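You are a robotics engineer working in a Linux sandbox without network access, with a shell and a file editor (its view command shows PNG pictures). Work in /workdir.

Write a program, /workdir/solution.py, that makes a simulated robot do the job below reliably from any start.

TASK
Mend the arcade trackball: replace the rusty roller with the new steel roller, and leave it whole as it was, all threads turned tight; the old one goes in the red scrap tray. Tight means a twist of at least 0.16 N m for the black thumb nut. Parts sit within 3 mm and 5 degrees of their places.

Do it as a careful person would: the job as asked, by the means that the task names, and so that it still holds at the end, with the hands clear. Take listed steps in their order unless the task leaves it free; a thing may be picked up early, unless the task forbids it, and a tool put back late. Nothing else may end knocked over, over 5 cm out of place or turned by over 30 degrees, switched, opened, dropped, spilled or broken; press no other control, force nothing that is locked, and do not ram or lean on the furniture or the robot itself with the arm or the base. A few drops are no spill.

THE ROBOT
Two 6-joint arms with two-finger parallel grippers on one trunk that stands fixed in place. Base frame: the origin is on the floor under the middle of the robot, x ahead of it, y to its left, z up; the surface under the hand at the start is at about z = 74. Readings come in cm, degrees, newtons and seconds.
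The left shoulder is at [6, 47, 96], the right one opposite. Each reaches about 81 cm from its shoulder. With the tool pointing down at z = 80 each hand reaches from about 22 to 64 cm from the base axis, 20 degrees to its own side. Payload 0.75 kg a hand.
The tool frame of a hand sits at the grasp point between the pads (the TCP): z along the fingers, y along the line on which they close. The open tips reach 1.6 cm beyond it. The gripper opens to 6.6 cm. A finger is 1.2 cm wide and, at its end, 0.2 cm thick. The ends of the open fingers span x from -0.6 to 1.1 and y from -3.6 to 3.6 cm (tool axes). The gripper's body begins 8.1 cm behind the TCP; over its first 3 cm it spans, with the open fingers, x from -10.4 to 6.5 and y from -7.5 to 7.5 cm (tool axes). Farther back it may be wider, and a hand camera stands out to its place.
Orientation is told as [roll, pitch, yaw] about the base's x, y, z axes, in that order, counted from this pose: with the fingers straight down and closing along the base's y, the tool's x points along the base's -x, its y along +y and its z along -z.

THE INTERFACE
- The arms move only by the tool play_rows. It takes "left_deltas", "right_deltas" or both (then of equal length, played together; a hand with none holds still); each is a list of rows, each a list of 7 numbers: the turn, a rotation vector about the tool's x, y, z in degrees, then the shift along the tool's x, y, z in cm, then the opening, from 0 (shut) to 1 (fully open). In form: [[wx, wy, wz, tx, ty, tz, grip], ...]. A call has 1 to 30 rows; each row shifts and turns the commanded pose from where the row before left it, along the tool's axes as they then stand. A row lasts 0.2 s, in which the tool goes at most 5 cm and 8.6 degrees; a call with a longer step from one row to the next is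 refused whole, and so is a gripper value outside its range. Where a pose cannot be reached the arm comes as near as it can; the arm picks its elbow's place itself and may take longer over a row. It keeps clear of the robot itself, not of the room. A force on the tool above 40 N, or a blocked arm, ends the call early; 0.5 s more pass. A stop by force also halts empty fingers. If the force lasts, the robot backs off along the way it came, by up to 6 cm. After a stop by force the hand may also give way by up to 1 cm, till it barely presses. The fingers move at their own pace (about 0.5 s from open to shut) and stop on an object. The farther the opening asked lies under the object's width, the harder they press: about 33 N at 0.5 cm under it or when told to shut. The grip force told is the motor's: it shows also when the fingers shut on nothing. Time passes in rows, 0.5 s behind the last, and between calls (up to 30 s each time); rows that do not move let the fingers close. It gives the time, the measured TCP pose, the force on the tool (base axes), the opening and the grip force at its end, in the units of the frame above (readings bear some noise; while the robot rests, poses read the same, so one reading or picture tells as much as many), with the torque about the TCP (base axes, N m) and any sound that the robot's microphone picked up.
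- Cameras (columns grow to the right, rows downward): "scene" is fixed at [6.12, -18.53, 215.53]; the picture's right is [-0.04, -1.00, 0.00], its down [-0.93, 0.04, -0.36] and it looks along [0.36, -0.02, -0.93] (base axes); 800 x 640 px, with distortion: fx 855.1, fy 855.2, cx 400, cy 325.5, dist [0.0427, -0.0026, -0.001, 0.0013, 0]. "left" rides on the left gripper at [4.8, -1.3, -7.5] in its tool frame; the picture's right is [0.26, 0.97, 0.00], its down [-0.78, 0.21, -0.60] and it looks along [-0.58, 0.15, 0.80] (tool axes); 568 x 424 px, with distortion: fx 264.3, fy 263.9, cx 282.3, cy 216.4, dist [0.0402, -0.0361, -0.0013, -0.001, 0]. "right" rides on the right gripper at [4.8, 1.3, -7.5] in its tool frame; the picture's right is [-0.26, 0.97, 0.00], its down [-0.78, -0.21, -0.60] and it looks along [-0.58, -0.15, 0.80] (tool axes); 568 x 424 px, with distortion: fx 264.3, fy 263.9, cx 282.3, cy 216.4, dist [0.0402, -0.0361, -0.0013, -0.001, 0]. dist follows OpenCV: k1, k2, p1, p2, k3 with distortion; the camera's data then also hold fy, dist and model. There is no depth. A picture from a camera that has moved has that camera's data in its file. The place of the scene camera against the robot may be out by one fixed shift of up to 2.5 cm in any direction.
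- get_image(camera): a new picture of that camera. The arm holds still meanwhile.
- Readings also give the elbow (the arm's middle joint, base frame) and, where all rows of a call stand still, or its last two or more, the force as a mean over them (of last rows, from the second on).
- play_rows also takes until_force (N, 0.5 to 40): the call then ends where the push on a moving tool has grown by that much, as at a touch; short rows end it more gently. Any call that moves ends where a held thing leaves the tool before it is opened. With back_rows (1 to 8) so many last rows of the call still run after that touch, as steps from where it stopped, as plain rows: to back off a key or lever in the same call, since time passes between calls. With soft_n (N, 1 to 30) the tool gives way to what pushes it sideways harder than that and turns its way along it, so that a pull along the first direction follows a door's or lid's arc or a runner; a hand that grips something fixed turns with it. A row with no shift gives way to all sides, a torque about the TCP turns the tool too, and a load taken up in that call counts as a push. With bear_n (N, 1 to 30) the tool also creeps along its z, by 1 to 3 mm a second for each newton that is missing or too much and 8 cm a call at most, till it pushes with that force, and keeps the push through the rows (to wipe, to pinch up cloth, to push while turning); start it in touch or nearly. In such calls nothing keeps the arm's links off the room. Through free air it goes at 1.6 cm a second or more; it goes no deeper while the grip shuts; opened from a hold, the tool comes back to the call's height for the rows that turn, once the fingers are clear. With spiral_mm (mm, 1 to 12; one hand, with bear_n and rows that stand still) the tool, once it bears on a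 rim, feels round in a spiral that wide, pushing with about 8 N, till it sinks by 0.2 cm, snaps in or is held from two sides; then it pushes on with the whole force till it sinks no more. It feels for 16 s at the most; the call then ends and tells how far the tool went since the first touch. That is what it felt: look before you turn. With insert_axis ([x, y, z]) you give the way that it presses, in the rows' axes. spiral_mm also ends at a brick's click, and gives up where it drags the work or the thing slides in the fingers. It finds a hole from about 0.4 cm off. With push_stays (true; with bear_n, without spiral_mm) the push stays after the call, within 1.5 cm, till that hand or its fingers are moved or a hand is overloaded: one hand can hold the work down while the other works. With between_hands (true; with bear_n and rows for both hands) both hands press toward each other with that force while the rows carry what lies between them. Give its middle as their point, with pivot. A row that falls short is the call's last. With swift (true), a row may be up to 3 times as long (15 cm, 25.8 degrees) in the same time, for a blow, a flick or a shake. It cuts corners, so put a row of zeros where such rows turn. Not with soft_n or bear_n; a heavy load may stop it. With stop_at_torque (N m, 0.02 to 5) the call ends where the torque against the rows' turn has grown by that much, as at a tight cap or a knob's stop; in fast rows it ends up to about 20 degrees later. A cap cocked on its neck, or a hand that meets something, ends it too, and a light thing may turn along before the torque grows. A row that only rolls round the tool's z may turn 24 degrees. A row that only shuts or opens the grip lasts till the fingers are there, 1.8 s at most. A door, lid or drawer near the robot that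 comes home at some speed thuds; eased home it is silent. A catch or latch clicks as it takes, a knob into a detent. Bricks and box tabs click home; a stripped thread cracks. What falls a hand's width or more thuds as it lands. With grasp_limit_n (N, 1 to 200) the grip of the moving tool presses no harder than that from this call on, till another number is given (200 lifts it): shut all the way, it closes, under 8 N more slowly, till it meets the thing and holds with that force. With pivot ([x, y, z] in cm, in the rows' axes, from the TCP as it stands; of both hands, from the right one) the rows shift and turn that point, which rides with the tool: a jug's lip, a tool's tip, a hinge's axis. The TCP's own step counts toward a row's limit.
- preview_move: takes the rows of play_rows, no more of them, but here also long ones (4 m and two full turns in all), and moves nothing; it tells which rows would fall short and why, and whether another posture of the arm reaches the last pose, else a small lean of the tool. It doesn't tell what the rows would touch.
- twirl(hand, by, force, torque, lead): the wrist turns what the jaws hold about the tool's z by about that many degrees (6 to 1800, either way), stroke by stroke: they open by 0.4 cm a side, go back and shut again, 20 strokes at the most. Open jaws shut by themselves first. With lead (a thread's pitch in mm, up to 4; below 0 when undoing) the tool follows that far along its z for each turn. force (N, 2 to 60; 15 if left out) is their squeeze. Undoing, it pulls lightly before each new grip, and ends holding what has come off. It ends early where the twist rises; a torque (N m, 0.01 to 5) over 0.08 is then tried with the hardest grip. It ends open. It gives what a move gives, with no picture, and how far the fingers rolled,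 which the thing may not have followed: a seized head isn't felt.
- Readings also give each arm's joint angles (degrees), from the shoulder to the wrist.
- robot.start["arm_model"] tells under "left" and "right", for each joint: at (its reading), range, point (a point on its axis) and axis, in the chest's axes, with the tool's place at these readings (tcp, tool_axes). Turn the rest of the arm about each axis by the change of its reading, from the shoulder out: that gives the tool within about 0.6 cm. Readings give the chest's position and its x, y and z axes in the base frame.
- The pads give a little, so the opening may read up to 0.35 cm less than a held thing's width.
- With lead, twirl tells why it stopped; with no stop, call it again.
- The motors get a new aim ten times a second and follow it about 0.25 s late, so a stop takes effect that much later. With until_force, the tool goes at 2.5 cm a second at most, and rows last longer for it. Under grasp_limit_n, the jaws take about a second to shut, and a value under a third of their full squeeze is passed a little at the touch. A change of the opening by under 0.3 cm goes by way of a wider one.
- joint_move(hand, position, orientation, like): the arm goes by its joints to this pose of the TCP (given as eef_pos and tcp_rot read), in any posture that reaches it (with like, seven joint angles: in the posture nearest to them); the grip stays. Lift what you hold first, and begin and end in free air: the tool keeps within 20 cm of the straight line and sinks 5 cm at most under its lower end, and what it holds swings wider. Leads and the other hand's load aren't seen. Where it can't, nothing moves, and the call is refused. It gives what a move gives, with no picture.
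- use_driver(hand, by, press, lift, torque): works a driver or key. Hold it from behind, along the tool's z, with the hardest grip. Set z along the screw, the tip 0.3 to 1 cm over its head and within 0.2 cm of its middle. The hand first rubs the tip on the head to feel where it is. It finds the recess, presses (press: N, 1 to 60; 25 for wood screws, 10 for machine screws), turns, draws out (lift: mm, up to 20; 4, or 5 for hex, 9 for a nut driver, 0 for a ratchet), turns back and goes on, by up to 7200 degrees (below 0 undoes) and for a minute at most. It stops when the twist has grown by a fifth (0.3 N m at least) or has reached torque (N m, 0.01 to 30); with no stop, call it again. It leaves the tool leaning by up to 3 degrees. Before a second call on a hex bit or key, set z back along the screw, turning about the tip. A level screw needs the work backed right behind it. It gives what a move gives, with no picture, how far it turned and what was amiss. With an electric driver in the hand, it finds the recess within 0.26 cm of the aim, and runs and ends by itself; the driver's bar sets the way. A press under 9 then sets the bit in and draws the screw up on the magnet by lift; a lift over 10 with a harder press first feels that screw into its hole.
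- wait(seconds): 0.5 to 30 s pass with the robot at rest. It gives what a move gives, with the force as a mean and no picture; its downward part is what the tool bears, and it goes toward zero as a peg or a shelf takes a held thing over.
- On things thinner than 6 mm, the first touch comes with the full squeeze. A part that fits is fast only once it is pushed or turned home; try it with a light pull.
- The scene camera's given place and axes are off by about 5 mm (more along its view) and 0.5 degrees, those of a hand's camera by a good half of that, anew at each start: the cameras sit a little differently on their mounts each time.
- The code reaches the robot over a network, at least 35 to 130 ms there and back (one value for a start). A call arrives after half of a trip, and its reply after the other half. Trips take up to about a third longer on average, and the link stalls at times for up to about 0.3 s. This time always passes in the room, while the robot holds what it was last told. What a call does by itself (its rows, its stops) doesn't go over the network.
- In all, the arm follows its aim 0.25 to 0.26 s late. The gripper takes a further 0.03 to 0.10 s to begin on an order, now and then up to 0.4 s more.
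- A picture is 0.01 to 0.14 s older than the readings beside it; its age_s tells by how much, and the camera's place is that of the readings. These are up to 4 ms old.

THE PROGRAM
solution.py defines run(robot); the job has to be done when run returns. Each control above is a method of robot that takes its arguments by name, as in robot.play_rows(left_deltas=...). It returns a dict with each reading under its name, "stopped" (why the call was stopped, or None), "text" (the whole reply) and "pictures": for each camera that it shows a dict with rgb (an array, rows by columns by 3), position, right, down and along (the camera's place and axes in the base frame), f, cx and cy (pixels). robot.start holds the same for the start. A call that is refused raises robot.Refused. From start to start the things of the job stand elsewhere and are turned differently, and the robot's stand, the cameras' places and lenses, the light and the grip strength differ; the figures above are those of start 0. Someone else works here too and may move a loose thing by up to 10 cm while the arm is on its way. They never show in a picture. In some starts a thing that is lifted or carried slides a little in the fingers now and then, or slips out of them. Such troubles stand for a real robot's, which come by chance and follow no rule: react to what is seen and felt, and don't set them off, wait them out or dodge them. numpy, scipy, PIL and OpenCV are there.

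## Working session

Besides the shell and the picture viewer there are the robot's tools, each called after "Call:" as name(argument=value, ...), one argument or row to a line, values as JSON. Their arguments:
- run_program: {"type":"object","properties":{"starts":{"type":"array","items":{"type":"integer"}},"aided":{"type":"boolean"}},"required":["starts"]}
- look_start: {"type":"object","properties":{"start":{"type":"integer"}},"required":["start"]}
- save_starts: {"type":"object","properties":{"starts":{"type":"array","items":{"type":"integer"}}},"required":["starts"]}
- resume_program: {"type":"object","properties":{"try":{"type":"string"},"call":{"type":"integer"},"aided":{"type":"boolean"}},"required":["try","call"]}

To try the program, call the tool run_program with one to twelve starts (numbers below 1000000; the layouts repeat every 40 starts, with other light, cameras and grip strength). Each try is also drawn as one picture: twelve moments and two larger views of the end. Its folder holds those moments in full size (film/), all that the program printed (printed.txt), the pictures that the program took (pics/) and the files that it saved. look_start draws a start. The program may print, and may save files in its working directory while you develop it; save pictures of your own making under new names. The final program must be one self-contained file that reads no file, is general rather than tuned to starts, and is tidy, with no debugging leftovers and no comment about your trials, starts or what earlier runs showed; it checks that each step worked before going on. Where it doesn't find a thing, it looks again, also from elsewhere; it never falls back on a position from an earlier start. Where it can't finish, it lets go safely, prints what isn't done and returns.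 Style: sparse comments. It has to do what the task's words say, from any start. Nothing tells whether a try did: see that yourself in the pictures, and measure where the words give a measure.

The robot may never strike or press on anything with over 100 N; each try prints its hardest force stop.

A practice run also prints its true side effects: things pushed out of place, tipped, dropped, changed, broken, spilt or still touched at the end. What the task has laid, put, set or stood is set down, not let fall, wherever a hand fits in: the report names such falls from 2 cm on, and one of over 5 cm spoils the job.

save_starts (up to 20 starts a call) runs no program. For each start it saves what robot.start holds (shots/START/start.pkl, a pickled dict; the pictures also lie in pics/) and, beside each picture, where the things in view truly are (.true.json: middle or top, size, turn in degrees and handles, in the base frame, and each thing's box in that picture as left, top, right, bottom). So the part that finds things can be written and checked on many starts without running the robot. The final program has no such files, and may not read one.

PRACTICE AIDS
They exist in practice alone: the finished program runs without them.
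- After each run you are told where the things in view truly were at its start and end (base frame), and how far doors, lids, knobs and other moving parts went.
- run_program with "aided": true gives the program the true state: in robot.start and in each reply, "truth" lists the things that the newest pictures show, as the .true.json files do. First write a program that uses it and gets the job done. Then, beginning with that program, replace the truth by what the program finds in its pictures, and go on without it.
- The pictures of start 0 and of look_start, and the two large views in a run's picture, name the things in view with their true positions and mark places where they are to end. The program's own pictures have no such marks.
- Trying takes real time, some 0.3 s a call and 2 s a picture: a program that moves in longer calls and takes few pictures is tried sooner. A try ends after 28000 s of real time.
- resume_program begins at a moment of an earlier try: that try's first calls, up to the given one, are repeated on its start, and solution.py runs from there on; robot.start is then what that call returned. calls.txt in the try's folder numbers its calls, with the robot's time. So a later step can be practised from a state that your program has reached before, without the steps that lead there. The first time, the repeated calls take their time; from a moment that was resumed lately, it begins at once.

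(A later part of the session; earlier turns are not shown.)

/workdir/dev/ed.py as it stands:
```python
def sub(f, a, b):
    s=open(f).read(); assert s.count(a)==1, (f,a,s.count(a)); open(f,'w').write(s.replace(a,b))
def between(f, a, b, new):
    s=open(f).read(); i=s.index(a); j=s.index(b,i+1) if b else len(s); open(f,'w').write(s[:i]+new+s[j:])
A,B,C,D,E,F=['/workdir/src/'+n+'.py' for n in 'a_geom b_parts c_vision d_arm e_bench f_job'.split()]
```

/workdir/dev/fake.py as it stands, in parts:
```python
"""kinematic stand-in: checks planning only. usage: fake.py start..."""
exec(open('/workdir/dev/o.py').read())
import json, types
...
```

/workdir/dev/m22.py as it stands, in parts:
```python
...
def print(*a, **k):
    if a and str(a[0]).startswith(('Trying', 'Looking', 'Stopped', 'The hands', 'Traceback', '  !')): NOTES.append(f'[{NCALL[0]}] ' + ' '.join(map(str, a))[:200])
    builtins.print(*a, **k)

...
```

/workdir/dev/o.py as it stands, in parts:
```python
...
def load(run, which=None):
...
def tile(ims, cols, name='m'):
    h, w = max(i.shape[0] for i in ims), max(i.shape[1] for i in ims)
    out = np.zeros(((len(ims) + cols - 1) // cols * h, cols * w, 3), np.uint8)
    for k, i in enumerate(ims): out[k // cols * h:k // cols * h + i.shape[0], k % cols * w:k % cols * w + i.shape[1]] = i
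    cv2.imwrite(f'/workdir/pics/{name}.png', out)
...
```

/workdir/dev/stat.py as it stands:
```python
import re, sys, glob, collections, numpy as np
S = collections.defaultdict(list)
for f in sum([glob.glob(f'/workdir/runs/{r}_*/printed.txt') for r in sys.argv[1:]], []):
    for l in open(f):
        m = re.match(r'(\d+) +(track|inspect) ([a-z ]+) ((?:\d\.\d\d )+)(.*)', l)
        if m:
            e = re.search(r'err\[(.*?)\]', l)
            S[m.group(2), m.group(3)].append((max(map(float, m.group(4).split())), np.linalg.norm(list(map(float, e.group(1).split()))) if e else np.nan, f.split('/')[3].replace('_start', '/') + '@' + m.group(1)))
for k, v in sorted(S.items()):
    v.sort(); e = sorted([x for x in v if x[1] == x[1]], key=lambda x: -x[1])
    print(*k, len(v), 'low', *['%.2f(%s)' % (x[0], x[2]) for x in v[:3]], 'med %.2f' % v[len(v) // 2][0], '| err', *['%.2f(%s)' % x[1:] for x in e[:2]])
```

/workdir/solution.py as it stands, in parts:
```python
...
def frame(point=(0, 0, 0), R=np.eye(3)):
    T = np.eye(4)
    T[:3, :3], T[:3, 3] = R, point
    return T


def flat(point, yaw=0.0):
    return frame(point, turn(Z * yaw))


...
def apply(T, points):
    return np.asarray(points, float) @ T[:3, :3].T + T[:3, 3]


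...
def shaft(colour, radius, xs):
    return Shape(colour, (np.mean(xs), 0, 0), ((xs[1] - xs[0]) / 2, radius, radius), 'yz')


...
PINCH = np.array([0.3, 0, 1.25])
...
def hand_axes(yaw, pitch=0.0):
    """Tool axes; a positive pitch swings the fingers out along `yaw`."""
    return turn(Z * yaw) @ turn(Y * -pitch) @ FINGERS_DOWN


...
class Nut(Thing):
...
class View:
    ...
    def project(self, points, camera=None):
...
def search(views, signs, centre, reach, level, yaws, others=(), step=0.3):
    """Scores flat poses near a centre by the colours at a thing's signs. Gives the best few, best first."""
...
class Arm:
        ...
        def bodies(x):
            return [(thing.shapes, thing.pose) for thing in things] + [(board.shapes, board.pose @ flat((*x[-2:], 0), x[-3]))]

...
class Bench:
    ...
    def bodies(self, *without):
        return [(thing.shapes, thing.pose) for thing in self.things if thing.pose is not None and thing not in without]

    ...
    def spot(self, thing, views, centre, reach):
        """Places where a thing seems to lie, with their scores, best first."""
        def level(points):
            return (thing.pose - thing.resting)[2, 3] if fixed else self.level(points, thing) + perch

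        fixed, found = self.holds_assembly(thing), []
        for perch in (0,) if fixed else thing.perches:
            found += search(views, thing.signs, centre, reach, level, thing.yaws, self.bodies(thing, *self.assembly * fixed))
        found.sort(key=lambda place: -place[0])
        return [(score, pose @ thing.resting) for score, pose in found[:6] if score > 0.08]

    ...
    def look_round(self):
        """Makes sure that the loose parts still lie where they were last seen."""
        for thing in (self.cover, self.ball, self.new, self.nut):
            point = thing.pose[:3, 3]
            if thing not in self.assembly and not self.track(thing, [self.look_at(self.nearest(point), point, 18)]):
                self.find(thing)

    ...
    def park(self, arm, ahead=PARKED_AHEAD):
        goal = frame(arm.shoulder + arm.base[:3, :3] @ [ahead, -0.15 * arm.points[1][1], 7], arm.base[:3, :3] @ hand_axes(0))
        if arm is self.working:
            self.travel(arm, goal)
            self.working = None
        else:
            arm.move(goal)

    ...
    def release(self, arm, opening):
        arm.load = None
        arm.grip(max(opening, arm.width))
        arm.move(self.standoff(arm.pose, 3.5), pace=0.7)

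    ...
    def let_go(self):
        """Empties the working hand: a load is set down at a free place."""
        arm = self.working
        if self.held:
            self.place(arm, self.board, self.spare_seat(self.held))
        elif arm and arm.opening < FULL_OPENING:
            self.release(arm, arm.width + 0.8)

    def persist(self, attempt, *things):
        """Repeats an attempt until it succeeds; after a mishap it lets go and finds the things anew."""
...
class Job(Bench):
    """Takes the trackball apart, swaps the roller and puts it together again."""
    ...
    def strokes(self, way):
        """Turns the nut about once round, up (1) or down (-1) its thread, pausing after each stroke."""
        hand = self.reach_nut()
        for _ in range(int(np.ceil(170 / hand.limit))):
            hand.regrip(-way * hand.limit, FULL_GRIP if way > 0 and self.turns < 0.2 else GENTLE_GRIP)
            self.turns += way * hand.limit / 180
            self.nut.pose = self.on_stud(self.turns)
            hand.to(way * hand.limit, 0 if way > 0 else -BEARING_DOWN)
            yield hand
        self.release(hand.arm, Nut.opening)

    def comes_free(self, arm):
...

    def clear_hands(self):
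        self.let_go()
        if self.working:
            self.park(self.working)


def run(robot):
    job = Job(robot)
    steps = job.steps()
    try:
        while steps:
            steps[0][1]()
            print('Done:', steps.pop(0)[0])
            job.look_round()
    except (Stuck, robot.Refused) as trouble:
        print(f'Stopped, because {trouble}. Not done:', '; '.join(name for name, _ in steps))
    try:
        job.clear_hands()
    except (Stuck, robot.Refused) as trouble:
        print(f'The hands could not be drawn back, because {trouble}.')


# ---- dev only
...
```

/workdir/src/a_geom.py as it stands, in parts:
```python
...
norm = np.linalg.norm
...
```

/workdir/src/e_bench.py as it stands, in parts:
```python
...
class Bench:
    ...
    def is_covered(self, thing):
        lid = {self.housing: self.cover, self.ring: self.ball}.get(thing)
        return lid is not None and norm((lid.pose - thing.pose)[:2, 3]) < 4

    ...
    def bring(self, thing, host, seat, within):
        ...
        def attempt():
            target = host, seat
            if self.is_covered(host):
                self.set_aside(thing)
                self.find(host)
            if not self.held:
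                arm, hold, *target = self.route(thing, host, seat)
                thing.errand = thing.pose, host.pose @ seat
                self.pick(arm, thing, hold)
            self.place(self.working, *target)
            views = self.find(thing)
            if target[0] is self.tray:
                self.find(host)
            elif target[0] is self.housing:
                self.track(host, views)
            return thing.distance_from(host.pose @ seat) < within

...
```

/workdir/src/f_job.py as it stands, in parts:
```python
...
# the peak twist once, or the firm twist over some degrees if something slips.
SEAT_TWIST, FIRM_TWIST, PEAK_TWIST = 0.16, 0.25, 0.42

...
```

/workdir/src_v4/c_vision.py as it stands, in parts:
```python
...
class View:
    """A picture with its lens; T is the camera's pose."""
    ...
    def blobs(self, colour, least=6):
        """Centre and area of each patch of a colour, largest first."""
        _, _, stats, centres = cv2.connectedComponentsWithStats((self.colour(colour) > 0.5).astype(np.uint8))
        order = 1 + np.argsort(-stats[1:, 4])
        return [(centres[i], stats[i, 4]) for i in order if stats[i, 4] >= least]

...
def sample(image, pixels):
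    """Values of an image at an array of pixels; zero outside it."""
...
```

```bash
cd /workdir; for d in runs/048_*; do echo $d; grep -E "twist" $d/printed.txt | tail -4 | cut -c1-190; done; python3 dev/stat.py 045 048 | cut -c1-220
```

```text
runs/048_start145
1315   twist 0(0.03 0.09 -0.08 F6) 5(0.03 0.07 -0.05 F1) 2(0.08 0.09 -0.15 F10) -2(0.02 0.07 -0.07 F2) 4(0.08 0.09 -0.14 F10) turns 0.52 Fz 9.5 nut[ 0.05  0.07 -0.01] y82 t0 cover[-2.    0.0
1363   twist 5(0.10 0.10 -0.18 F-0) 16(0.08 0.12 -0.18 F9) 12(-0.06 0.07 -0.40 F7) 19(0.12 0.12 -0.28 F2) 3(-0.10 0.07 -0.00 F0) turns -0.19 Fz 0.3 nut[ 0.05  0.07 -0.01] y-37 t0 cover[-2.  
1390   twist 21 31 34 39 37 41 50 turns -0.19 Fz 5.3 nut[ 0.05  0.07 -0.01] y-39 t0 cover[-2.    0.05 -0.27]
1413   twist 22 24 28 38 35 38 44 turns -0.19 Fz 2.6 nut[ 0.05  0.07 -0.01] y-41 t0 cover[-2.    0.05 -0.27]
runs/048_start147
1095   twist 4(-0.01 -0.04 -0.06 F3) 1(0.10 -0.02 -0.18 F10) 3(0.02 -0.06 -0.01 F5) 6(0.02 -0.02 -0.14 F0) 4(-0.02 -0.03 -0.02 F0) 2(0.11 0.00 -0.19 F2) turns 1.02 Fz 2.3 nut[0.06 0.04 0.09]
1143   twist 3(0.02 0.07 -0.03 F1) 3(0.06 0.02 -0.10 F5) 0(0.12 0.05 -0.15 F5) 5(0.03 0.04 -0.05 F-0) 8(0.24 0.09 -0.12 F6) 14(0.07 0.05 0.05 F0) turns -0.10 Fz 0.2 nut[ 0.06  0.04 -0.01] y-
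1179   twist 4 19 18 25 30 27 31 35 33 34 31 35 41 turns -0.10 Fz 5.0 nut[ 0.06  0.04 -0.01] y-47 t0 cover[-4.    0.25 -0.44]
1219   twist 12 11 13 12 19 27 30 37 29 30 36 40 36 44 turns -0.10 Fz 9.2 nut[ 0.06  0.04 -0.01] y-52 t0 cover[-4.    0.25 -0.54]
runs/048_start149
1320   twist 1(0.19 -0.00 -0.17 F3) -2(0.07 0.00 -0.14 F3) -1(0.16 0.00 -0.26 F4) -7(0.09 -0.00 -0.17 F8) 3(0.16 0.02 -0.10 F6) -1(0.06 -0.00 -0.16 F6) turns 1.09 Fz 5.7 nut[ 0.05 -0.02  0.0
1371   twist 2(0.03 0.04 -0.05 F7) 1(0.06 0.05 -0.05 F4) -1(0.15 0.09 -0.10 F3) 5(0.09 0.08 -0.17 F5) 10(0.21 0.09 -0.01 F6) 23(0.21 0.10 -0.14 F7) turns 0.00 Fz 7.0 nut[ 0.05  0.08 -0.01] y
1404   twist 16 5 22 23 29 27 36 39 42 51 turns 0.00 Fz -0.4 nut[ 0.05  0.08 -0.01] y-81 t0 cover[-1.    0.35 -0.19]
1461   twist 7 9 6 15 18 8 17 22 31 22 13 19 16 20 16 22 25 23 19 19 12 21 20 25 17 25 18 24 20 18 18 21 33 26 26 34 25 30 29 23 27 32 turns 0.00 Fz 2.5 nut[ 0.05  0.07 -0.01] y-125 t0 cover
runs/048_start150
1000   twist 2(0.09 -0.13 -0.01 F5) 0(0.11 -0.09 -0.06 F9) -1(0.05 -0.12 -0.03 F-0) 6(0.19 -0.12 -0.11 F3) turns 0.61 Fz 3.4 nut[-0.05  0.   -0.01] y132 t0 cover[ 0.    0.15 -0.1 ]
1035   twist 4(0.03 -0.02 -0.05 F1) 26(0.08 -0.03 -0.17 F1) 12(-0.00 -0.03 -0.07 F-0) 6(0.07 -0.01 -0.15 F7) turns -0.49 Fz 6.9 nut[-0.05  0.   -0.01] y-42 t0 cover[ 0.    0.15 -0.1 ]
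1065   twist 19 26 22 27 17 32 33 28 33 39 35 37 turns -0.49 Fz 6.7 nut[-0.05  0.   -0.01] y-48 t0 cover[ 0.    0.15 -0.2 ]
1099   twist 14 7 9 22 25 31 33 38 40 41 30 38 49 turns -0.49 Fz 0.2 nut[-0.05  0.   -0.01] y-53 t0 cover[ 0.    0.15 -0.2 ]
runs/048_start151
1071   twist 2(0.16 -0.01 -0.23 F0) 3(-0.02 0.02 -0.10 F5) 0(0.15 0.04 -0.14 F6) 0(0.05 0.03 -0.09 F7) 2(0.16 0.04 -0.13 F4) turns -0.00 Fz 3.8 nut[ 0.05  0.08 -0.01] y63 t0 cover[-1.    0.0
1120   twist 6 5 3 4 3 -2 4 3 4 5 2 4 3 4 7 5 2 3 2 3 5 3 1 5 2 4 4 1 turns -0.00 Fz 5.6 nut[ 0.05  0.08 -0.01] y-8 t0 cover[-1.    0.05 -0.19]
1173   twist 2 2 0 2 -3 1 5 8 3 7 10 1 11 10 16 21 15 18 29 22 22 26 25 28 28 29 28 29 34 32 turns -0.00 Fz 4.3 nut[ 0.05  0.08 -0.01] y-62 t0 cover[-1.    0.05 -0.19]
1213   twist 21 28 20 13 15 7 17 20 20 20 27 24 39 34 25 41 42 34 42 40 turns -0.00 Fz 2.0 nut[ 0.05  0.08 -0.01] y-69 t0 cover[-1.    0.05 -0.29]
runs/048_start152
1112   twist 1(-0.01 0.05 -0.09 F2) 4(0.00 0.05 -0.07 F1) -1(0.09 0.10 -0.02 F1) 1(0.03 0.11 -0.05 F2) 3(0.14 0.06 -0.12 F4) 2(0.07 0.07 -0.15 F10) turns 1.06 Fz 9.7 nut[ 0.05 -0.02  0.09] y
1156   twist 1(0.20 0.00 -0.06 F5) 2(0.16 0.01 -0.13 F7) 4(0.09 0.00 -0.05 F4) 10(0.11 -0.01 -0.03 F0) 6(0.46 0.05 -0.13 F5) 0(0.10 -0.03 -0.07 F-0) turns -0.06 Fz -0.1 nut[-0.05 -0.02 -0.01
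1190   twist 35 32 37 26 38 34 42 41 41 turns -0.06 Fz 2.9 nut[-0.05 -0.02 -0.01] y-38 t0 cover[-1.    0.35 -0.19]
1222   twist 16 39 31 34 38 41 44 turns -0.06 Fz 4.7 nut[-0.05 -0.12 -0.01] y-41 t0 cover[-1.    0.35 -0.19]
runs/048_start154
1161   twist 4(0.14 0.02 -0.08 F5) 3(0.09 0.00 0.00 F1) 6(0.03 0.01 -0.01 F-0) 6(0.10 -0.01 -0.05 F1) 4(0.12 0.03 -0.05 F3) 3(0.17 -0.01 -0.09 F1) turns 1.02 Fz 1.3 nut[ 0.05 -0.02  0.09] y-
1217   twist 0(0.08 0.04 -0.02 F4) 4(0.09 0.07 -0.07 F6) 9(0.08 0.06 -0.08 F2) 0(0.10 0.04 -0.07 F9) 8(0.02 0.08 -0.17 F1) 24(0.02 0.04 0.01 F0) turns 0.00 Fz 0.5 nut[ 0.05 -0.02 -0.01] y-55
1257   twist 30 25 32 27 20 30 21 24 19 25 18 16 16 17 18 26 22 25 33 44 turns 0.00 Fz 1.0 nut[ 0.05  0.07 -0.01] y-58 t0 cover[-2.    0.45 -0.07]
1291   twist 39 32 38 34 31 31 28 26 28 turns 0.00 Fz 6.6 nut[ 0.05  0.07 -0.01] y-60 t0 cover[-2.    0.45 -0.07]
runs/048_start156
1105   twist 3(0.15 -0.01 -0.22 F2) 4(0.06 -0.00 -0.05 F8) 4(0.10 -0.01 -0.20 F8) turns 0.42 Fz 7.8 nut[-0.05  0.   -0.01] y91 t0 cover[ 0.   -1.65 -0.2 ]
1145   twist 13(0.28 -0.21 0.05 F4) 17(0.13 -0.11 -0.03 F2) 22(-0.36 0.02 -0.34 F0) turns 0.00 Fz 0.3 nut[ 0.05  0.   -0.01] y-10 t0 cover[ 0.   -1.75 -0.3 ]
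1180   twist 16 12 28 27 29 34 34 33 37 38 35 turns 0.00 Fz 0.1 nut[ 0.05  0.   -0.01] y-15 t0 cover[ 0.   -1.75 -0.3 ]
1214   twist 21 22 19 19 16 10 19 24 21 31 35 37 37 43 turns 0.00 Fz 10.0 nut[ 0.05  0.08 -0.01] y-17 t0 cover[-1.   -1.75 -0.29]
inspect ball 32 low 0.94(045/137@857) 0.95(048/149@752) 0.95(045/141@841) med 1.00 | err 0.11(045/140@545) 0.09(045/144@724)
inspect ball rest 16 low 0.65(045/140@78) 0.67(045/137@78) 0.68(045/135@78) med 0.72 | err 0.20(045/137@78) 0.18(045/138@78)
inspect cover 173 low 0.77(048/150@769) 0.79(045/139@1328) 0.79(048/151@1291) med 0.87 | err 0.29(045/144@383) 0.14(045/141@467)
inspect housing 71 low 0.83(048/149@1010) 0.84(045/138@741) 0.85(048/149@518) med 0.94 | err 0.10(045/137@872) 0.09(045/137@740)
inspect new roller 40 low 0.59(045/135@87) 0.60(048/156@696) 0.63(048/154@756) med 0.71 | err 0.18(045/140@503) 0.16(048/156@696)
inspect rusty roller 32 low 0.59(048/156@588) 0.59(045/135@604) 0.62(045/139@631) med 0.74 | err 0.25(045/138@541) 0.21(048/152@643)
inspect scrap tray 32 low 0.74(045/138@591) 0.75(045/140@664) 0.76(048/150@68) med 0.86 | err 0.20(048/152@652) 0.17(048/152@68)
inspect thumb nut 18 low 0.86(048/149@395) 0.91(045/141@413) 0.92(045/137@802) med 0.95 | err 0.11(048/151@352) 0.09(045/140@401)
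track ball 112 low 0.84(045/135@715) 0.86(048/152@741) 0.86(045/139@737) med 1.00 | err 0.12(045/144@696) 0.12(045/140@671)
track cover 876 low 0.71(045/138@729) 0.73(045/138@595) 0.76(045/137@150) med 0.91 | err 0.27(045/144@386) 0.27(045/144@392)
track housing 118 low 0.12(045/144@777) 0.17(045/141@898) 0.28(048/156@864) med 0.97 | err 0.73(045/135@908) 0.70(045/135@809)
track new roller 144 low 0.51(045/141@487) 0.58(048/150@454) 0.59(045/141@730) med 0.73 | err 0.20(045/137@407) 0.19(045/137@684)
track rusty roller 64 low 0.58(045/138@498) 0.63(045/137@601) 0.64(048/154@596) med 0.75 | err 0.30(045/138@552) 0.28(045/138@545)
track scrap tray 22 low 0.86(045/135@590) 0.88(048/154@668) 0.88(045/140@639) med 0.91 | err 0.15(048/152@615) 0.14(045/138@568)
track thumb nut 146 low 0.15(045/137@793) 0.74(045/144@788) 0.80(045/135@1020) med 0.97 | err 1.16(045/137@793) 0.16(048/151@409)
```

```bash
cd /workdir && awk '$1>=735 && $1<=1025' runs/045_start135/printed.txt | cut -c1-170; awk '$1>=775 && $1<=810' runs/045_start137/printed.txt | cut -c1-170
```

```text
736   release ball w5.59 F[3.2, 4.0, 7.0] tz0.01 [0.15 0.11 4.79]
747   inspect ball 0.97 0.96 0.00 0.00 0.97 0.96 0.97 0.96 0.97 0.36 0.08 0.08 0.11 0.11 0.12 0.09 0.08 0.08 (array([0.09, 0.1 , 4.76]), 'err[-0.01 -0.   -0.04] t0/2')
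747     track housing 0.99 0.98 err[-0.05 -0.03 -0.  ] y-0 t0/0
747 t 880 sim 1262
751     track cover 0.93 0.94 err[ 0.07 -0.07 -0.09] y0 t0/0
755     track thumb nut 0.95 0.98 err[ 0.04 -0.03  0.06] t1/0
764   inspect housing 0.92 0.93 0.93 0.92 0.14 0.07 0.37 0.33 (array([ 0.13,  0.05, -0.  ]), 'err[-0.02 -0.04 -0.  ] y-0 t0/0')
764   choose cover right ['9', '5'] ['2', '1']
767     track cover 0.95 0.96 err[ 0.06 -0.02 -0.09] y0 t0/0
774     track cover 0.86 0.85 err[ 0.07 -0.02 -0.08] y0 t0/0
781   picked cover w0.92 F[2.8, 4.8, -3.1] tz-0.02 lean 5 roll -66
784     hold cover 0.92 [-0.57 -0.2  -0.29  0.04 -0.   -0.07] err[ 0.   -0.05 -0.01] y0 t1/0
795     hold cover 0.94 [-0.03 -0.07 -0.06  0.01 -0.   -0.01] err[ 0.01 -0.06  0.02] y-0 t1/0
798   release cover w0.92 F[-0.8, -0.6, 1.1] tz0.0 [0.09 0.02 6.64]
809   inspect cover 0.87 0.87 0.06 0.05 0.87 0.87 0.87 0.70 0.87 0.49 (array([0.08, 0.05, 6.5 ]), 'err[ 0.03 -0.04 -0.01] y-0 t0/0')
809     track housing 0.47 0.36 err[-0.7 -0.  -0. ] y-0 t0/0
809   choose cover right ['1', '0'] ['1', '0']
812     track cover 0.98 0.97 err[ 0.03 -0.05 -0.01] y-0 t0/0
817     track cover 0.97 0.97 err[ 0.03 -0.06 -0.01] y-0 t0/0
825   picked cover w0.92 F[-0.9, 0.2, -3.8] tz-0.02 lean 1 roll -42
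829     hold cover 0.95 [-0.29 -0.16  0.14 -0.03 -0.   -0.01] err[-0.03 -0.11  0.07] y-0 t1/1
840     hold cover 0.95 [ 0.15 -0.02  0.01  0.   -0.    0.01] err[-0.02 -0.05  0.05] y0 t1/1
844   release cover w0.92 F[4.5, 2.0, 7.8] tz-0.11 [  9.09 -29.96   2.74]
855   inspect cover 0.97 0.97 0.21 0.20 0.97 0.97 0.97 0.97 0.97 0.23 (array([  9.11, -29.92,   2.73]), 'err[-0.04 -0.02  0.02] y0 t0/0')
864   inspect housing 0.96 0.61 0.96 0.60 0.39 0.35 0.05 0.05 (array([ 0.12,  0.05, -0.  ]), 'err[-0.03 -0.04 -0.  ] y-0 t0/0')
864   choose cover right ['0', '1'] ['0', '1']
867     track cover 0.91 0.91 err[-0.03 -0.03  0.02] y0 t0/0
874     track cover 0.92 0.92 err[-0.05 -0.02  0.02] y0 t0/0
879   picked cover w0.92 F[1.9, 0.3, -3.6] tz-0.05 lean 0 roll -10
883     hold cover 0.92 [-0.29 -0.18  0.21 -0.03  0.02 -0.01] err[ 0.01 -0.05  0.  ] y-0 t1/1
894     hold cover 0.91 [ 0.    0.    0.07 -0.01 -0.    0.01] err[0.04 0.01 0.08] y-0 t1/1
897   release cover w0.92 F[2.6, 0.5, 7.7] tz0.02 [0.2  0.18 7.21]
908   inspect cover 0.85 0.85 0.00 0.00 0.85 0.85 0.85 0.85 0.85 0.31 (array([0.11, 0.07, 6.47]), 'err[ 0.06 -0.02 -0.04] y-0 t0/0')
908     track housing 0.52 0.37 err[-0.73 -0.03 -0.  ] y-0 t0/0
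908   choose cover right ['1', '0'] ['1', '0']
911     track cover 0.89 0.89 err[ 0.04 -0.   -0.04] y-0 t0/0
918     track cover 0.98 0.98 err[ 0.03 -0.01 -0.04] y-0 t0/0
923   picked cover w0.92 F[0.1, 0.0, -3.9] tz-0.03 lean 0 roll -42
927     hold cover 0.96 [-0.63 -0.11  0.04 -0.06  0.03 -0.07] err[-0.05 -0.03  0.13] y-0 t1/1
934     hold cover 0.93 [ 0.07  0.02 -0.    0.01 -0.    0.  ] err[-0.02 -0.01  0.05] y-0 t0/1
942   release cover w0.92 F[4.0, 0.1, 3.3] tz-0.09 [  9.1  -29.99   2.76]
953   inspect cover 0.97 0.97 0.18 0.18 0.97 0.97 0.97 0.97 0.97 0.23 (array([  9.12, -29.98,   2.74]), 'err[-0.03 -0.08  0.03] y0 t0/0')
962   inspect housing 0.97 0.61 0.97 0.39 0.06 0.04 0.39 0.29 (array([ 0.11,  0.05, -0.  ]), 'err[-0.04 -0.03 -0.  ] y-0 t0/0')
962   choose cover right ['0', '1'] ['0', '1']
965     track cover 1.00 1.00 err[-0.05 -0.06  0.03] y0 t0/0
971     track cover 0.97 0.97 err[-0.07 -0.08  0.03] y0 t0/0
976   picked cover w0.92 F[1.5, 0.3, -3.5] tz-0.01 lean 0 roll -10
980     hold cover 0.95 [-0.23 -0.03 -0.02 -0.01 -0.01 -0.  ] err[ 0.03 -0.02  0.05] y0 t1/1
991     hold cover 0.94 [ 0.   -0.04 -0.01 -0.   -0.01  0.01] err[ 0.01 -0.01  0.09] y-0 t1/1
995   release cover w0.92 F[4.0, 2.8, 6.0] tz-0.01 [0.13 0.06 6.5 ]
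1006   inspect cover 0.84 0.85 0.00 0.00 0.84 0.85 0.85 0.85 0.84 0.28 (array([0.16, 0.13, 6.49]), 'err[ 0.01  0.03 -0.02] y0 t0/0')
1006     track housing 0.51 0.49 err[-0.01  0.01 -0.  ] y-0 t0/0
1006 t 1177 sim 1666
1009     track thumb nut 0.98 0.98 err[ 0.04 -0.01  0.06] t1/0
1009   choose thumb nut right ['21', '19'] ['21', '1']
1012     track thumb nut 1.00 1.00 err[ 0.02 -0.04  0.06] t1/0
1020     track thumb nut 0.80 0.80 err[-0.03 -0.04  0.06] t1/0
784   inspect new roller 0.69 0.69 0.16 0.12 0.71 0.69 0.40 0.35 0.24 0.18 0.33 0.24 0.32 0.27 0.23 0.24 0.25 0.26 (array([-2.44, -1.55,  2.29]), 'err[-0.04  0.05 -0.01] 
784     track housing 0.92 0.92 err[ 0.03 -0.08  0.  ] y0 t0/0
784 t 859 sim 1241
787     track cover 0.98 0.98 err[-0.01 -0.05  0.02] y0 t0/0
790     track ball 1.00 1.00 err[-0.02 -0.07 -0.01] t0/2
793     track thumb nut 0.15 0.12 err[-0.38  1.1   0.05] t2/0
802   inspect thumb nut 0.16 0.10 0.92 0.92 0.18 0.20 0.45 0.24 (array([  4.36, -12.13,   0.7 ]), 'err[-0.04 -0.03  0.  ] t1/0')
```

```bash
cd /workdir && cat > /tmp/e.py <<'E'
exec(open('/workdir/dev/ed.py').read())
sub(E, "            elif target[0] is self.housing:\n", "            elif target[0] is self.housing and not self.is_covered(host):\n")
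sub(F, "0.16, 0.25, 0.42", "0.16, 0.25, 0.38")
E
python3 /tmp/e.py; cat src/[a-z]_*.py > /tmp/s.py; awk 'length>120 {print FILENAME": "FNR": "length": "$0}' src/*.py; python3 -m pyflakes /tmp/s.py 2>&1 | head; python3 - <<'E'
import re,ast,collections
s=open('/tmp/s.py').read()
t=ast.parse(s)
names=set()
for n in ast.walk(t):
    if isinstance(n,(ast.FunctionDef,ast.ClassDef)): names.add(n.name)
    if isinstance(n,ast.Name) and isinstance(n.ctx,ast.Store): names.add(n.id)
    if isinstance(n,ast.Attribute) and isinstance(n.ctx,ast.Store): names.add(n.attr)
    if isinstance(n,ast.arg): names.add(n.arg)
print([n for n in names if len(re.findall(r'\b'+n+r'\b',s))<2])
E
grep -h " cal " runs/04[458]_*/printed.txt | awk '{print $3,$4}' | sort | awk '{a[$1]=a[$1]" "$2} END{for(k in a)print k,a[k]}'; grep -n -B3 -A3 "^# -----" /tmp/s.py | grep -c '^[0-9]*-$'
```

```text
src/b_parts.py: 76: 127:         self.grasps = [(tool, penalty + 20 * (norm(apply(hold @ tool, PINCH) - PINCH) < 0.3)) for tool, penalty in self.grasps]
src/b_parts.py: 169: 123:               for x in np.arange(-1.5, 1.1, 0.5) for yaw in (0, 180) for pitch in range(-35, 36, 5) for deeper in (0, 0.2)]
src/b_parts.py: 175: 125:         self.shapes = [shaft(colour, 0.68, (-2, 2)), shaft('steel', 0.5, (-2.5, -2)), shaft(None, 0.5, (2, 2.5)), self.wheel]
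src/c_vision.py: 207: 121:         inner, outer = (cv2.distanceTransform(mask.astype(np.uint8), cv2.DIST_L2, 5) for mask in (self.bare, ~self.bare))
src/d_arm.py: 278: 126:             return [(thing.shapes, thing.pose) for thing in things] + [(board.shapes, board.pose @ flat((*x[-2:], 0), x[-3]))]
src/d_arm.py: 282: 121:             return np.concatenate([((views[v].project(apply(poses[b][1], points), cameras[v]) - pixels) * normals).sum(1)
src/e_bench.py: 20: 123:         self.things = [self.tray, self.ring, self.housing, self.cover, self.ball, self.nut, self.old, self.new, self.sound]
src/e_bench.py: 156: 125:             found += search(views, thing.signs, centre, reach, level, thing.yaws, self.bodies(thing, *self.assembly * fixed))
src/e_bench.py: 239: 125:         goal = frame(arm.shoulder + arm.base[:3, :3] @ [ahead, -0.15 * arm.points[1][1], 7], arm.base[:3, :3] @ hand_axes(0))
python3.13: No module named pyflakes
[]
left  0.86 0.88 0.88 0.88 0.88 0.89 0.89 0.90 0.90 0.90 0.90 0.91 0.91 0.91 0.91 0.91 0.91 0.91 0.91 0.92 0.92 0.93 0.93 0.94
right  0.87 0.88 0.88 0.88 0.89 0.89 0.89 0.90 0.90 0.90 0.90 0.90 0.90 0.90 0.91 0.91 0.91 0.91 0.91 0.91 0.91 0.92 0.92 0.93
17
```

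```bash
cd /workdir && cat > /tmp/e.py <<'E'
exec(open('/workdir/dev/ed.py').read())
sub(B, "PINCH) - PINCH) < 0.3)) for tool, penalty in self.grasps]", "PINCH) - PINCH) < 0.3))\n                       for tool, penalty in self.grasps]")
sub(B, "for yaw in (0, 180) for pitch in range(-35, 36, 5) for deeper in (0, 0.2)]", "for yaw in (0, 180)\n              for pitch in range(-35, 36, 5) for deeper in (0, 0.2)]")
sub(B, "shaft(None, 0.5, (2, 2.5)), self.wheel]", "shaft(None, 0.5, (2, 2.5)),\n                       self.wheel]")
sub(C, "cv2.DIST_L2, 5) for mask in (self.bare, ~self.bare))", "cv2.DIST_L2, 5)\n                        for mask in (self.bare, ~self.bare))")
sub(D, "            return [(thing.shapes, thing.pose) for thing in things] + [(board.shapes, board.pose @ flat((*x[-2:], 0), x[-3]))]",
       "            return [*[(thing.shapes, thing.pose) for thing in things],\n                    (board.shapes, board.pose @ flat((*x[-2:], 0), x[-3]))]")
sub(D, """            return np.concatenate([((views[v].project(apply(poses[b][1], points), cameras[v]) - pixels) * normals).sum(1)
                                   for v, b, (points, pixels, normals, _) in matches])""",
"""            return np.hstack([((views[v].project(apply(poses[b][1], points), cameras[v]) - pixels) * normals).sum(1)
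                              for v, b, (points, pixels, normals, _) in matches])""")
sub(E, "self.cover, self.ball, self.nut, self.old, self.new, self.sound]", "self.cover, self.ball, self.nut,\n                       self.old, self.new, self.sound]")
sub(E, """        for perch in (0,) if fixed else thing.perches:
            found += search(views, thing.signs, centre, reach, level, thing.yaws, self.bodies(thing, *self.assembly * fixed))""",
"""        others = self.bodies(*self.assembly) if fixed else self.bodies(thing)
        for perch in (0,) if fixed else thing.perches:
            found += search(views, thing.signs, centre, reach, level, thing.yaws, others)""")
sub(E, "        goal = frame(arm.shoulder + arm.base[:3, :3] @ [ahead, -0.15 * arm.points[1][1], 7], arm.base[:3, :3] @ hand_axes(0))",
       "        goal = frame(arm.shoulder, arm.base[:3, :3]) @ frame((ahead, -0.15 * arm.points[1][1], 7), hand_axes(0))")
sub(F, """        self.release(hand.arm, Nut.opening)
        return tight""", """        print(f'The twist on the thumb nut reads {hand.arm.torque:.2f} N m.')
        self.release(hand.arm, Nut.opening)
        return tight""")
between(F, "    def clear_hands(self):", None, '''    def clear_hands(self):
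        self.let_go()
        if self.working:
            self.park(self.working)
        return True


def run(robot):
    job = Job(robot)
    steps = job.steps()
    try:
        while steps:
            steps[0][1]()
            print('Done:', steps.pop(0)[0])
            job.look_round()
    except Exception as trouble:
        print(f'Stopped, because {trouble}. Not done:', '; '.join(name for name, _ in steps))
    try:
        job.persist(job.clear_hands)
    except (Stuck, robot.Refused) as trouble:
        print(f'The hands could not be drawn back, because {trouble}.')
''')
# exactly two blank lines between the files
import re
for f in (A,B,C,D,E,F):
    s=open(f).read().strip('\n')+'\n'
    open(f,'w').write(s+('\n\n' if f!=F else ''))
E
python3 /tmp/e.py; awk 'length>120 {print FILENAME": "FNR": "length}' src/*.py; OMP_NUM_THREADS=1 python3 dev/fake.py 1 0 36 | grep -v twist; cat src/[a-z]_*.py > solution.py; python3 -c "import solution"; grep -n "#" solution.py
```

```text
0 (1,-24,0.9,y-55) @6,-11 @-17,0 cover:r1/1 ball:r0/0 @-14,15 rusty:r1/7 rusty:l4/3 new:r8/12 ball:r0/0 cover:r1/1 nut:r3/3 (11, 1, 4) 2761
36 (11,7,0.9,y-108) @9,-10 @9,-30 cover:r1/0 ball:r0/0 @-11,9 rusty:r1/6 rusty:l4/3 housing:r1 @-12,9 new:r55/47 new:r7/23 ball:r0/0 cover:r0/1 nut:r0/0 cover:r1 (5, 1, 5) 3156
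31:# ---------------------------------------------------------------- geometry
174:# ---------------------------------------------------------------- the hand and the things
178:# Corners of the finger on the tool's +y side, with y counted from its pad.
194:# How far a fit may turn a thing about x, y, z and shift it along them.
365:# ---------------------------------------------------------------- pictures
368:# Soft colour classes of a = log(R/G), b = log(G/B) and v = log brightness against the board's.
384:# Metal mirrors what is around it, so any edge may be its outline.
588:# ---------------------------------------------------------------- arms
592:# The hand must stay ahead of, or above, this edge of the room that the robot's stand needs.
595:# Spread of the unknowns between readings and truth: joint zeros, the arm's foot, the tool.
791:            # The controller ignores tiny steps unless a wiggle of the wrist goes with them.
886:# ---------------------------------------------------------------- the bench
953:    # ---- getting to know the place
1032:    # ---- finding things
1103:    # ---- moving about
1155:    # ---- choosing how to hold things and where to put them
1213:    # ---- handling
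1356:# ---------------------------------------------------------------- the job
1360:# The hand leads the sinking nut by this much, so that it holds the trackball down.
1362:# Twists in N m. The joints' friction adds to the reading, so more than the asked 0.16 is wanted:
1363:# the peak twist once, or the firm twist over some degrees if something slips.
1465:        # A jerk of the thread may stop the arm; the pull tells either way whether it has taken.
```

Call:
run_program(
  starts=[200,202,209,213,222,228,235,239],
)

```text
start 200: the program ran to its end; ended at 1808 s after 1137 calls; force stops 0; side effects: none; picture: runs/049_start200/film.png
truly, at the start (base frame, cm): new steel roller middle [52.2, -38.4, 75.7], turned -55.0 degrees; large yellow ball middle [51.0, -14.0, 79.6], turned -90.0 degrees; cream trackball cover middle [51.8, -14.0, 80.7], turned -90.0 degrees; black thumb nut middle [56.6, -14.0, 82.0], turned -90.0 degrees; red scrap tray top [52.5, 17.0, 75.2], turned -90.0 degrees; red scrap tray middle [52.5, 17.0, 76.0], turned -90.0 degrees; arcade trackball housing middle [51.9, -14.0, 78.3], turned -90.0 degrees; blue work board middle [58.5, -14.0, 75.4], turned -90.0 degrees; red trackball ball middle [50.3, 36.7, 76.4], turned 26.0 degrees; small white dish middle [50.3, 36.7, 75.0], turned 26.0 degrees
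truly, at the end (base frame, cm): new steel roller middle [48.6, -15.8, 77.1], turned -90.0 degrees; steel roller middle [53.0, -11.4, 77.1], turned 0.0 degrees; large yellow ball middle [51.1, -13.9, 79.6], turned -81.0 degrees; cream trackball cover middle [52.0, -13.9, 80.7], turned -90.0 degrees; black thumb nut middle [56.8, -13.9, 82.0], turned -23.0 degrees; rusty roller middle [52.5, 16.6, 76.1], turned -90.0 degrees; red scrap tray top [52.5, 17.0, 75.2], turned -90.0 degrees; red trackball ball middle [50.3, 36.7, 76.4], turned 26.0 degrees; small white dish middle [50.3, 36.7, 75.0], turned 26.0 degrees; red scrap tray middle [52.5, 17.0, 76.0], turned -90.0 degrees
Done: find the parts
Done: take off the thumb nut
Done: take off the cover
Done: take out the ball
Done: put the rusty roller in the scrap tray
Done: seat the new roller
Done: seat the ball
Done: seat the cover
The twist on the thumb nut reads 0.15 N m.
The twist on the thumb nut reads 0.35 N m.
The twist on the thumb nut reads 0.39 N m.
Done: screw the thumb nut tight
Done: slide the trackball back to its place

start 202: the program ran to its end; ended at 2110 s after 1287 calls; force stops 0; side effects: none; picture: runs/049_start202/film.png
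truly, at the start (base frame, cm): new steel roller middle [34.7, -16.7, 74.9], turned 159.0 degrees; large yellow ball middle [46.0, -9.0, 79.6], turned -90.0 degrees; cream trackball cover middle [46.9, -9.0, 80.7], turned -90.0 degrees; black thumb nut middle [51.6, -9.0, 82.0], turned -90.0 degrees; red scrap tray top [47.5, 22.0, 75.2], turned -90.0 degrees; arcade trackball housing middle [46.9, -9.0, 78.3], turned -90.0 degrees; red scrap tray middle [47.5, 22.0, 76.0], turned -90.0 degrees; blue work board middle [53.5, -9.0, 75.4], turned -90.0 degrees
truly, at the end (base frame, cm): new steel roller middle [43.4, -10.8, 77.1], turned -91.0 degrees; steel roller middle [47.9, -6.6, 77.1], turned -1.0 degrees; large yellow ball middle [46.0, -9.1, 79.6], turned -91.0 degrees; cream trackball cover middle [46.9, -9.1, 80.7], turned -91.0 degrees; black thumb nut middle [51.6, -9.2, 82.0], turned -49.0 degrees; rusty roller middle [47.5, 21.6, 76.1], turned -91.0 degrees; red scrap tray top [47.5, 22.0, 75.2], turned -90.0 degrees; red trackball ball middle [50.8, 46.5, 76.4], turned 2.0 degrees; small white dish middle [50.8, 46.5, 75.0], turned 2.0 degrees; red scrap tray middle [47.5, 22.0, 76.0], turned -90.0 degrees
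Done: find the parts
Done: take off the thumb nut
Done: take off the cover
Done: take out the ball
Done: put the rusty roller in the scrap tray
Done: seat the new roller
Done: seat the ball
Done: seat the cover
Trying again, because the thumb nut is not where it was.
The twist on the thumb nut reads 0.38 N m.
The twist on the thumb nut reads 0.41 N m.
Done: screw the thumb nut tight
Done: slide the trackball back to its place

start 209: the program ran to its end; ended at 2439 s after 1509 calls; force stops 0; side effects: none; picture: runs/049_start209/film.png
truly, at the start (base frame, cm): new steel roller middle [45.2, 5.9, 75.7], turned -18.0 degrees; large yellow ball middle [46.0, -4.0, 79.6], turned -90.0 degrees; cream trackball cover middle [46.8, -4.0, 80.7], turned -90.0 degrees; black thumb nut middle [51.6, -4.0, 82.0], turned -90.0 degrees; red scrap tray top [47.5, 27.0, 75.2], turned -90.0 degrees; red scrap tray middle [47.5, 27.0, 76.0], turned -90.0 degrees; arcade trackball housing middle [46.9, -4.0, 78.3], turned -90.0 degrees
truly, at the end (base frame, cm): large yellow ball middle [46.0, -4.1, 79.6], turned -91.0 degrees; cream trackball cover middle [46.8, -4.2, 80.7], turned -90.0 degrees; black thumb nut middle [51.6, -4.1, 82.0], turned -148.0 degrees; rusty roller middle [47.5, 26.5, 76.1], turned -91.0 degrees; red scrap tray top [47.5, 27.0, 75.2], turned -90.0 degrees; red trackball ball middle [47.6, 45.2, 76.4], turned 19.0 degrees; small white dish middle [47.6, 45.2, 75.0], turned 19.0 degrees; red scrap tray middle [47.5, 27.0, 76.0], turned -90.0 degrees
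Done: find the parts
Done: take off the thumb nut
Done: take off the cover
Done: take out the ball
Done: put the rusty roller in the scrap tray
Done: seat the new roller
Done: seat the ball
Done: seat the cover
Trying again, because the thumb nut slipped out of the fingers.
The twist on the thumb nut reads 0.11 N m.
The twist on the thumb nut reads 0.31 N m.
The twist on the thumb nut reads 0.42 N m.
Done: screw the thumb nut tight
Done: slide the trackball back to its place

start 213: the program ran to its end; ended at 2023 s after 1183 calls; force stops 0; side effects: none; picture: runs/049_start213/film.png
truly, at the start (base frame, cm): new steel roller middle [53.6, 1.1, 75.7], turned -92.0 degrees; large yellow ball middle [46.0, -9.0, 79.6], turned -90.0 degrees; cream trackball cover middle [46.8, -9.0, 80.7], turned -90.0 degrees; black thumb nut middle [51.6, -9.0, 82.0], turned -90.0 degrees; red scrap tray top [47.5, 22.0, 75.2], turned -90.0 degrees; red scrap tray middle [47.5, 22.0, 76.0], turned -90.0 degrees; arcade trackball housing middle [46.9, -9.0, 78.3], turned -90.0 degrees; blue work board middle [53.5, -9.0, 75.4], turned -90.0 degrees; red trackball ball middle [49.4, 44.0, 76.4], turned 31.0 degrees; small white dish middle [49.4, 44.0, 75.0], turned 31.0 degrees
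truly, at the end (base frame, cm): new steel roller middle [43.6, -10.8, 77.1], turned -90.0 degrees; large yellow ball middle [46.1, -8.9, 79.6], turned -88.0 degrees; cream trackball cover middle [47.0, -9.0, 80.7], turned -90.0 degrees; black thumb nut middle [51.8, -8.9, 82.0], turned -74.0 degrees; rusty roller middle [47.5, 21.6, 76.1], turned -89.0 degrees; red scrap tray top [47.5, 22.0, 75.2], turned -90.0 degrees; red trackball ball middle [49.4, 44.0, 76.4], turned 31.0 degrees; small white dish middle [49.4, 44.0, 75.0], turned 31.0 degrees; red scrap tray middle [47.5, 22.0, 76.0], turned -90.0 degrees
Done: find the parts
Done: take off the thumb nut
Done: take off the cover
Done: take out the ball
Done: put the rusty roller in the scrap tray
Done: seat the new roller
Done: seat the ball
Done: seat the cover
The twist on the thumb nut reads 0.40 N m.
The twist on the thumb nut reads 0.40 N m.
Done: screw the thumb nut tight
Done: slide the trackball back to its place

start 222: the program ran to its end; ended at 1969 s after 1277 calls; force stops 0; side effects: none; picture: runs/049_start222/film.png
truly, at the start (base frame, cm): new steel roller middle [57.8, -9.8, 75.7], turned -94.0 degrees; large yellow ball middle [46.0, -9.0, 79.6], turned -90.0 degrees; cream trackball cover middle [46.8, -9.0, 80.7], turned -90.0 degrees; black thumb nut middle [51.6, -9.0, 82.0], turned -90.0 degrees; red scrap tray top [47.5, 22.0, 75.2], turned -90.0 degrees; arcade trackball housing middle [46.9, -9.0, 78.3], turned -90.0 degrees; blue work board middle [53.5, -9.0, 75.4], turned -90.0 degrees; red scrap tray middle [47.5, 22.0, 76.0], turned -90.0 degrees
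truly, at the end (base frame, cm): new steel roller middle [43.6, -10.9, 77.1], turned -91.0 degrees; steel roller middle [48.1, -6.6, 77.1], turned -1.0 degrees; large yellow ball middle [46.2, -9.0, 79.6], turned -93.0 degrees; cream trackball cover middle [47.0, -9.1, 80.7], turned -91.0 degrees; black thumb nut middle [51.8, -9.1, 82.0], turned -14.0 degrees; rusty roller middle [47.5, 21.7, 76.1], turned -91.0 degrees; red scrap tray top [47.5, 22.0, 75.2], turned -90.0 degrees; red trackball ball middle [46.6, 43.8, 76.4], turned -28.0 degrees; small white dish middle [46.6, 43.8, 75.0], turned -28.0 degrees; red scrap tray middle [47.5, 22.0, 76.0], turned -90.0 degrees
Done: find the parts
Done: take off the thumb nut
Done: take off the cover
Done: take out the ball
Done: put the rusty roller in the scrap tray
Done: seat the new roller
Done: seat the ball
Done: seat the cover
The twist on the thumb nut reads 0.35 N m.
The twist on the thumb nut reads 0.39 N m.
Done: screw the thumb nut tight
Done: slide the trackball back to its place

start 228: the program ran to its end; ended at 1961 s after 1206 calls; force stops 0; side effects: none; picture: runs/049_start228/film.png
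truly, at the start (base frame, cm): new steel roller middle [39.7, -28.0, 75.7], turned -118.0 degrees; large yellow ball middle [46.0, -4.0, 79.6], turned -90.0 degrees; cream trackball cover middle [46.8, -4.0, 80.7], turned -90.0 degrees; black thumb nut middle [51.6, -4.0, 82.0], turned -90.0 degrees; arcade trackball housing middle [46.9, -4.0, 78.3], turned -90.0 degrees; red scrap tray middle [47.5, 27.0, 76.0], turned -90.0 degrees; blue work board middle [53.5, -4.0, 75.4], turned -90.0 degrees
truly, at the end (base frame, cm): new steel roller middle [43.4, -5.8, 77.1], turned -89.0 degrees; steel roller middle [47.8, -1.5, 77.1], turned 1.0 degrees; large yellow ball middle [45.9, -4.0, 79.6], turned -166.0 degrees; cream trackball cover middle [46.8, -4.0, 80.7], turned -89.0 degrees; black thumb nut middle [51.6, -4.0, 82.0], turned 47.0 degrees; rusty roller middle [47.6, 26.6, 76.1], turned -91.0 degrees; red scrap tray top [47.5, 27.0, 75.2], turned -90.0 degrees; red trackball ball middle [48.1, 53.5, 76.4], turned -26.0 degrees; red scrap tray middle [47.5, 27.0, 76.0], turned -90.0 degrees; small white dish middle [48.1, 53.5, 75.0], turned -26.0 degrees
Done: find the parts
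Done: take off the thumb nut
Done: take off the cover
Done: take out the ball
Done: put the rusty roller in the scrap tray
Done: seat the new roller
Done: seat the ball
Done: seat the cover
The twist on the thumb nut reads 0.27 N m.
The twist on the thumb nut reads 0.40 N m.
Done: screw the thumb nut tight
Done: slide the trackball back to its place

start 235: the program ran to its end; ended at 2172 s after 1356 calls; force stops 0; side effects: none; picture: runs/049_start235/film.png
truly, at the start (base frame, cm): new steel roller middle [57.4, -16.8, 75.7], turned 111.0 degrees; large yellow ball middle [46.0, -4.0, 79.6], turned -90.0 degrees; cream trackball cover middle [46.9, -4.0, 80.7], turned -90.0 degrees; black thumb nut middle [51.6, -4.0, 82.0], turned -90.0 degrees; red scrap tray top [47.5, 27.0, 75.2], turned -90.0 degrees; arcade trackball housing middle [46.9, -4.0, 78.3], turned -90.0 degrees; blue work board middle [53.5, -4.0, 75.4], turned -90.0 degrees; red scrap tray middle [47.5, 27.0, 76.0], turned -90.0 degrees
truly, at the end (base frame, cm): large yellow ball middle [45.9, -4.0, 79.6], turned -91.0 degrees; cream trackball cover middle [46.8, -4.1, 80.7], turned -91.0 degrees; black thumb nut middle [51.6, -4.1, 82.0], turned -50.0 degrees; rusty roller middle [47.5, 26.7, 76.1], turned -90.0 degrees; red scrap tray top [47.5, 27.0, 75.2], turned -90.0 degrees; red trackball ball middle [46.4, 45.6, 76.4], turned 27.0 degrees; small white dish middle [46.4, 45.6, 75.0], turned 27.0 degrees; red scrap tray middle [47.5, 27.0, 76.0], turned -90.0 degrees
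Done: find the parts
Done: take off the thumb nut
Done: take off the cover
Done: take out the ball
Done: put the rusty roller in the scrap tray
Done: seat the new roller
Done: seat the ball
Done: seat the cover
The twist on the thumb nut reads 0.26 N m.
The twist on the thumb nut reads 0.39 N m.
Done: screw the thumb nut tight
Done: slide the trackball back to its place

start 239: the program ran to its end; ended at 2117 s after 1338 calls; force stops 0; side effects: none; picture: runs/049_start239/film.png
truly, at the start (base frame, cm): new steel roller middle [50.9, -25.3, 75.7], turned -147.0 degrees; steel roller middle [47.8, -1.5, 77.1], turned 0.0 degrees; large yellow ball middle [46.0, -4.0, 79.6], turned -90.0 degrees; cream trackball cover middle [46.8, -4.0, 80.7], turned -90.0 degrees; black thumb nut middle [51.6, -4.0, 82.0], turned -90.0 degrees; red scrap tray top [47.5, 27.0, 75.2], turned -90.0 degrees; arcade trackball housing middle [46.9, -4.0, 78.3], turned -90.0 degrees; red scrap tray middle [47.5, 27.0, 76.0], turned -90.0 degrees; blue work board middle [53.5, -4.0, 75.4], turned -90.0 degrees
truly, at the end (base frame, cm): large yellow ball middle [46.0, -4.0, 79.6], turned -86.0 degrees; cream trackball cover middle [46.8, -4.1, 80.7], turned -91.0 degrees; black thumb nut middle [51.6, -4.1, 82.0], turned -51.0 degrees; rusty roller middle [47.5, 26.6, 76.1], turned -91.0 degrees; red scrap tray top [47.5, 27.0, 75.2], turned -90.0 degrees; red trackball ball middle [42.1, 49.9, 76.4], turned -34.0 degrees; small white dish middle [42.1, 49.9, 75.0], turned -34.0 degrees; red scrap tray middle [47.5, 27.0, 76.0], turned -90.0 degrees
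Done: find the parts
Done: take off the thumb nut
Done: take off the cover
Done: take out the ball
Done: put the rusty roller in the scrap tray
Done: seat the new roller
Done: seat the ball
Done: seat the cover
The twist on the thumb nut reads 0.33 N m.
The twist on the thumb nut reads 0.45 N m.
Done: screw the thumb nut tight
Done: slide the trackball back to its place
```

```bash
cd /workdir; cp solution.py final_v1.py; ls runs/049_start209/pics | sed -n '1,6p'; ls runs/049_start209/pics | wc -l; cat runs/049_start209/pics/$(ls runs/049_start209/pics | grep json | sed -n 100p) | head -c 900; grep -c get_image runs/049_start209/calls.txt
```

```text
000_left.json
000_left.png
000_right.json
000_right.png
000_scene.json
000_scene.png
390
{"position": [44.63, -18.9, 83.25], "right": [-0.3322, 0.9347, 0.1264], "down": [0.574, 0.0941, 0.8134], "along": [0.7485, 0.3428, -0.5678], "f": 264.3, "cx": 282.3, "cy": 216.4, "fy": 263.9, "dist": [0.0402, -0.0361, -0.0013, -0.001, 0], "model": "radial", "age_s": 0.1}192
```

```bash
cd /workdir && cat > dev/last_open.py <<'E'
"""for unaided runs: the last look into the open housing, and the last look at the closed one"""
exec(open('/workdir/dev/o.py').read())
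import os
ims = []
for run in sum([sorted(glob.glob(f'/workdir/runs/{a}*')) for a in sys.argv[1:]], []):
    fs = sorted(f for f in glob.glob(run + '/pics/*.png') if 'scene' not in f)
    rows = []
    for f in fs:
        rgb = cv2.imread(f)[..., ::-1]; v = View(dict(json.load(open(f[:-3] + 'json')), rgb=rgb))
        y = v.blobs('yellow', 1500)
        if not y: continue
        c, a = y[0]; r = np.sqrt(a / np.pi)
        ring = c + np.array([[np.cos(t), np.sin(t)] for t in np.arange(0, 6.28, .1)]) * r * 1.25
        white = (sample(v.smooth, ring).min(1) > 1.25 * np.exp(np.median(np.log(v.smooth + 8).mean(2) - v.tones[2]))).mean()
        orange = sum(ar for p, ar in v.blobs('orange', 80) if 1.3 * r < norm(p - c) < 3 * r)
        rows.append((f, c, r, white, orange))
    opened = [x for x in rows if x[3] > .25 and x[4] < 150 and 30 < x[2] < 60]
    for f, c, r, *_ in [opened[-2], opened[-1], rows[-2]]:
        im = cv2.imread(f); h = int(min(r * 2.9, 200)); c = np.clip(c, h, np.array(im.shape[1::-1]) - h).astype(int)
        im = cv2.resize(im[c[1] - h:c[1] + h, c[0] - h:c[0] + h], (330, 330), interpolation=cv2.INTER_CUBIC)
        cv2.putText(im, run[-3:] + ' ' + os.path.basename(f)[:3], (3, 14), 0, .5, (255, 0, 255)); ims.append(im)
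tile(ims, 3 if len(ims) <= 9 else 6)
E
python3 dev/last_open.py 049_start209 049_start235 049_start239
```

```text
(no output)
```

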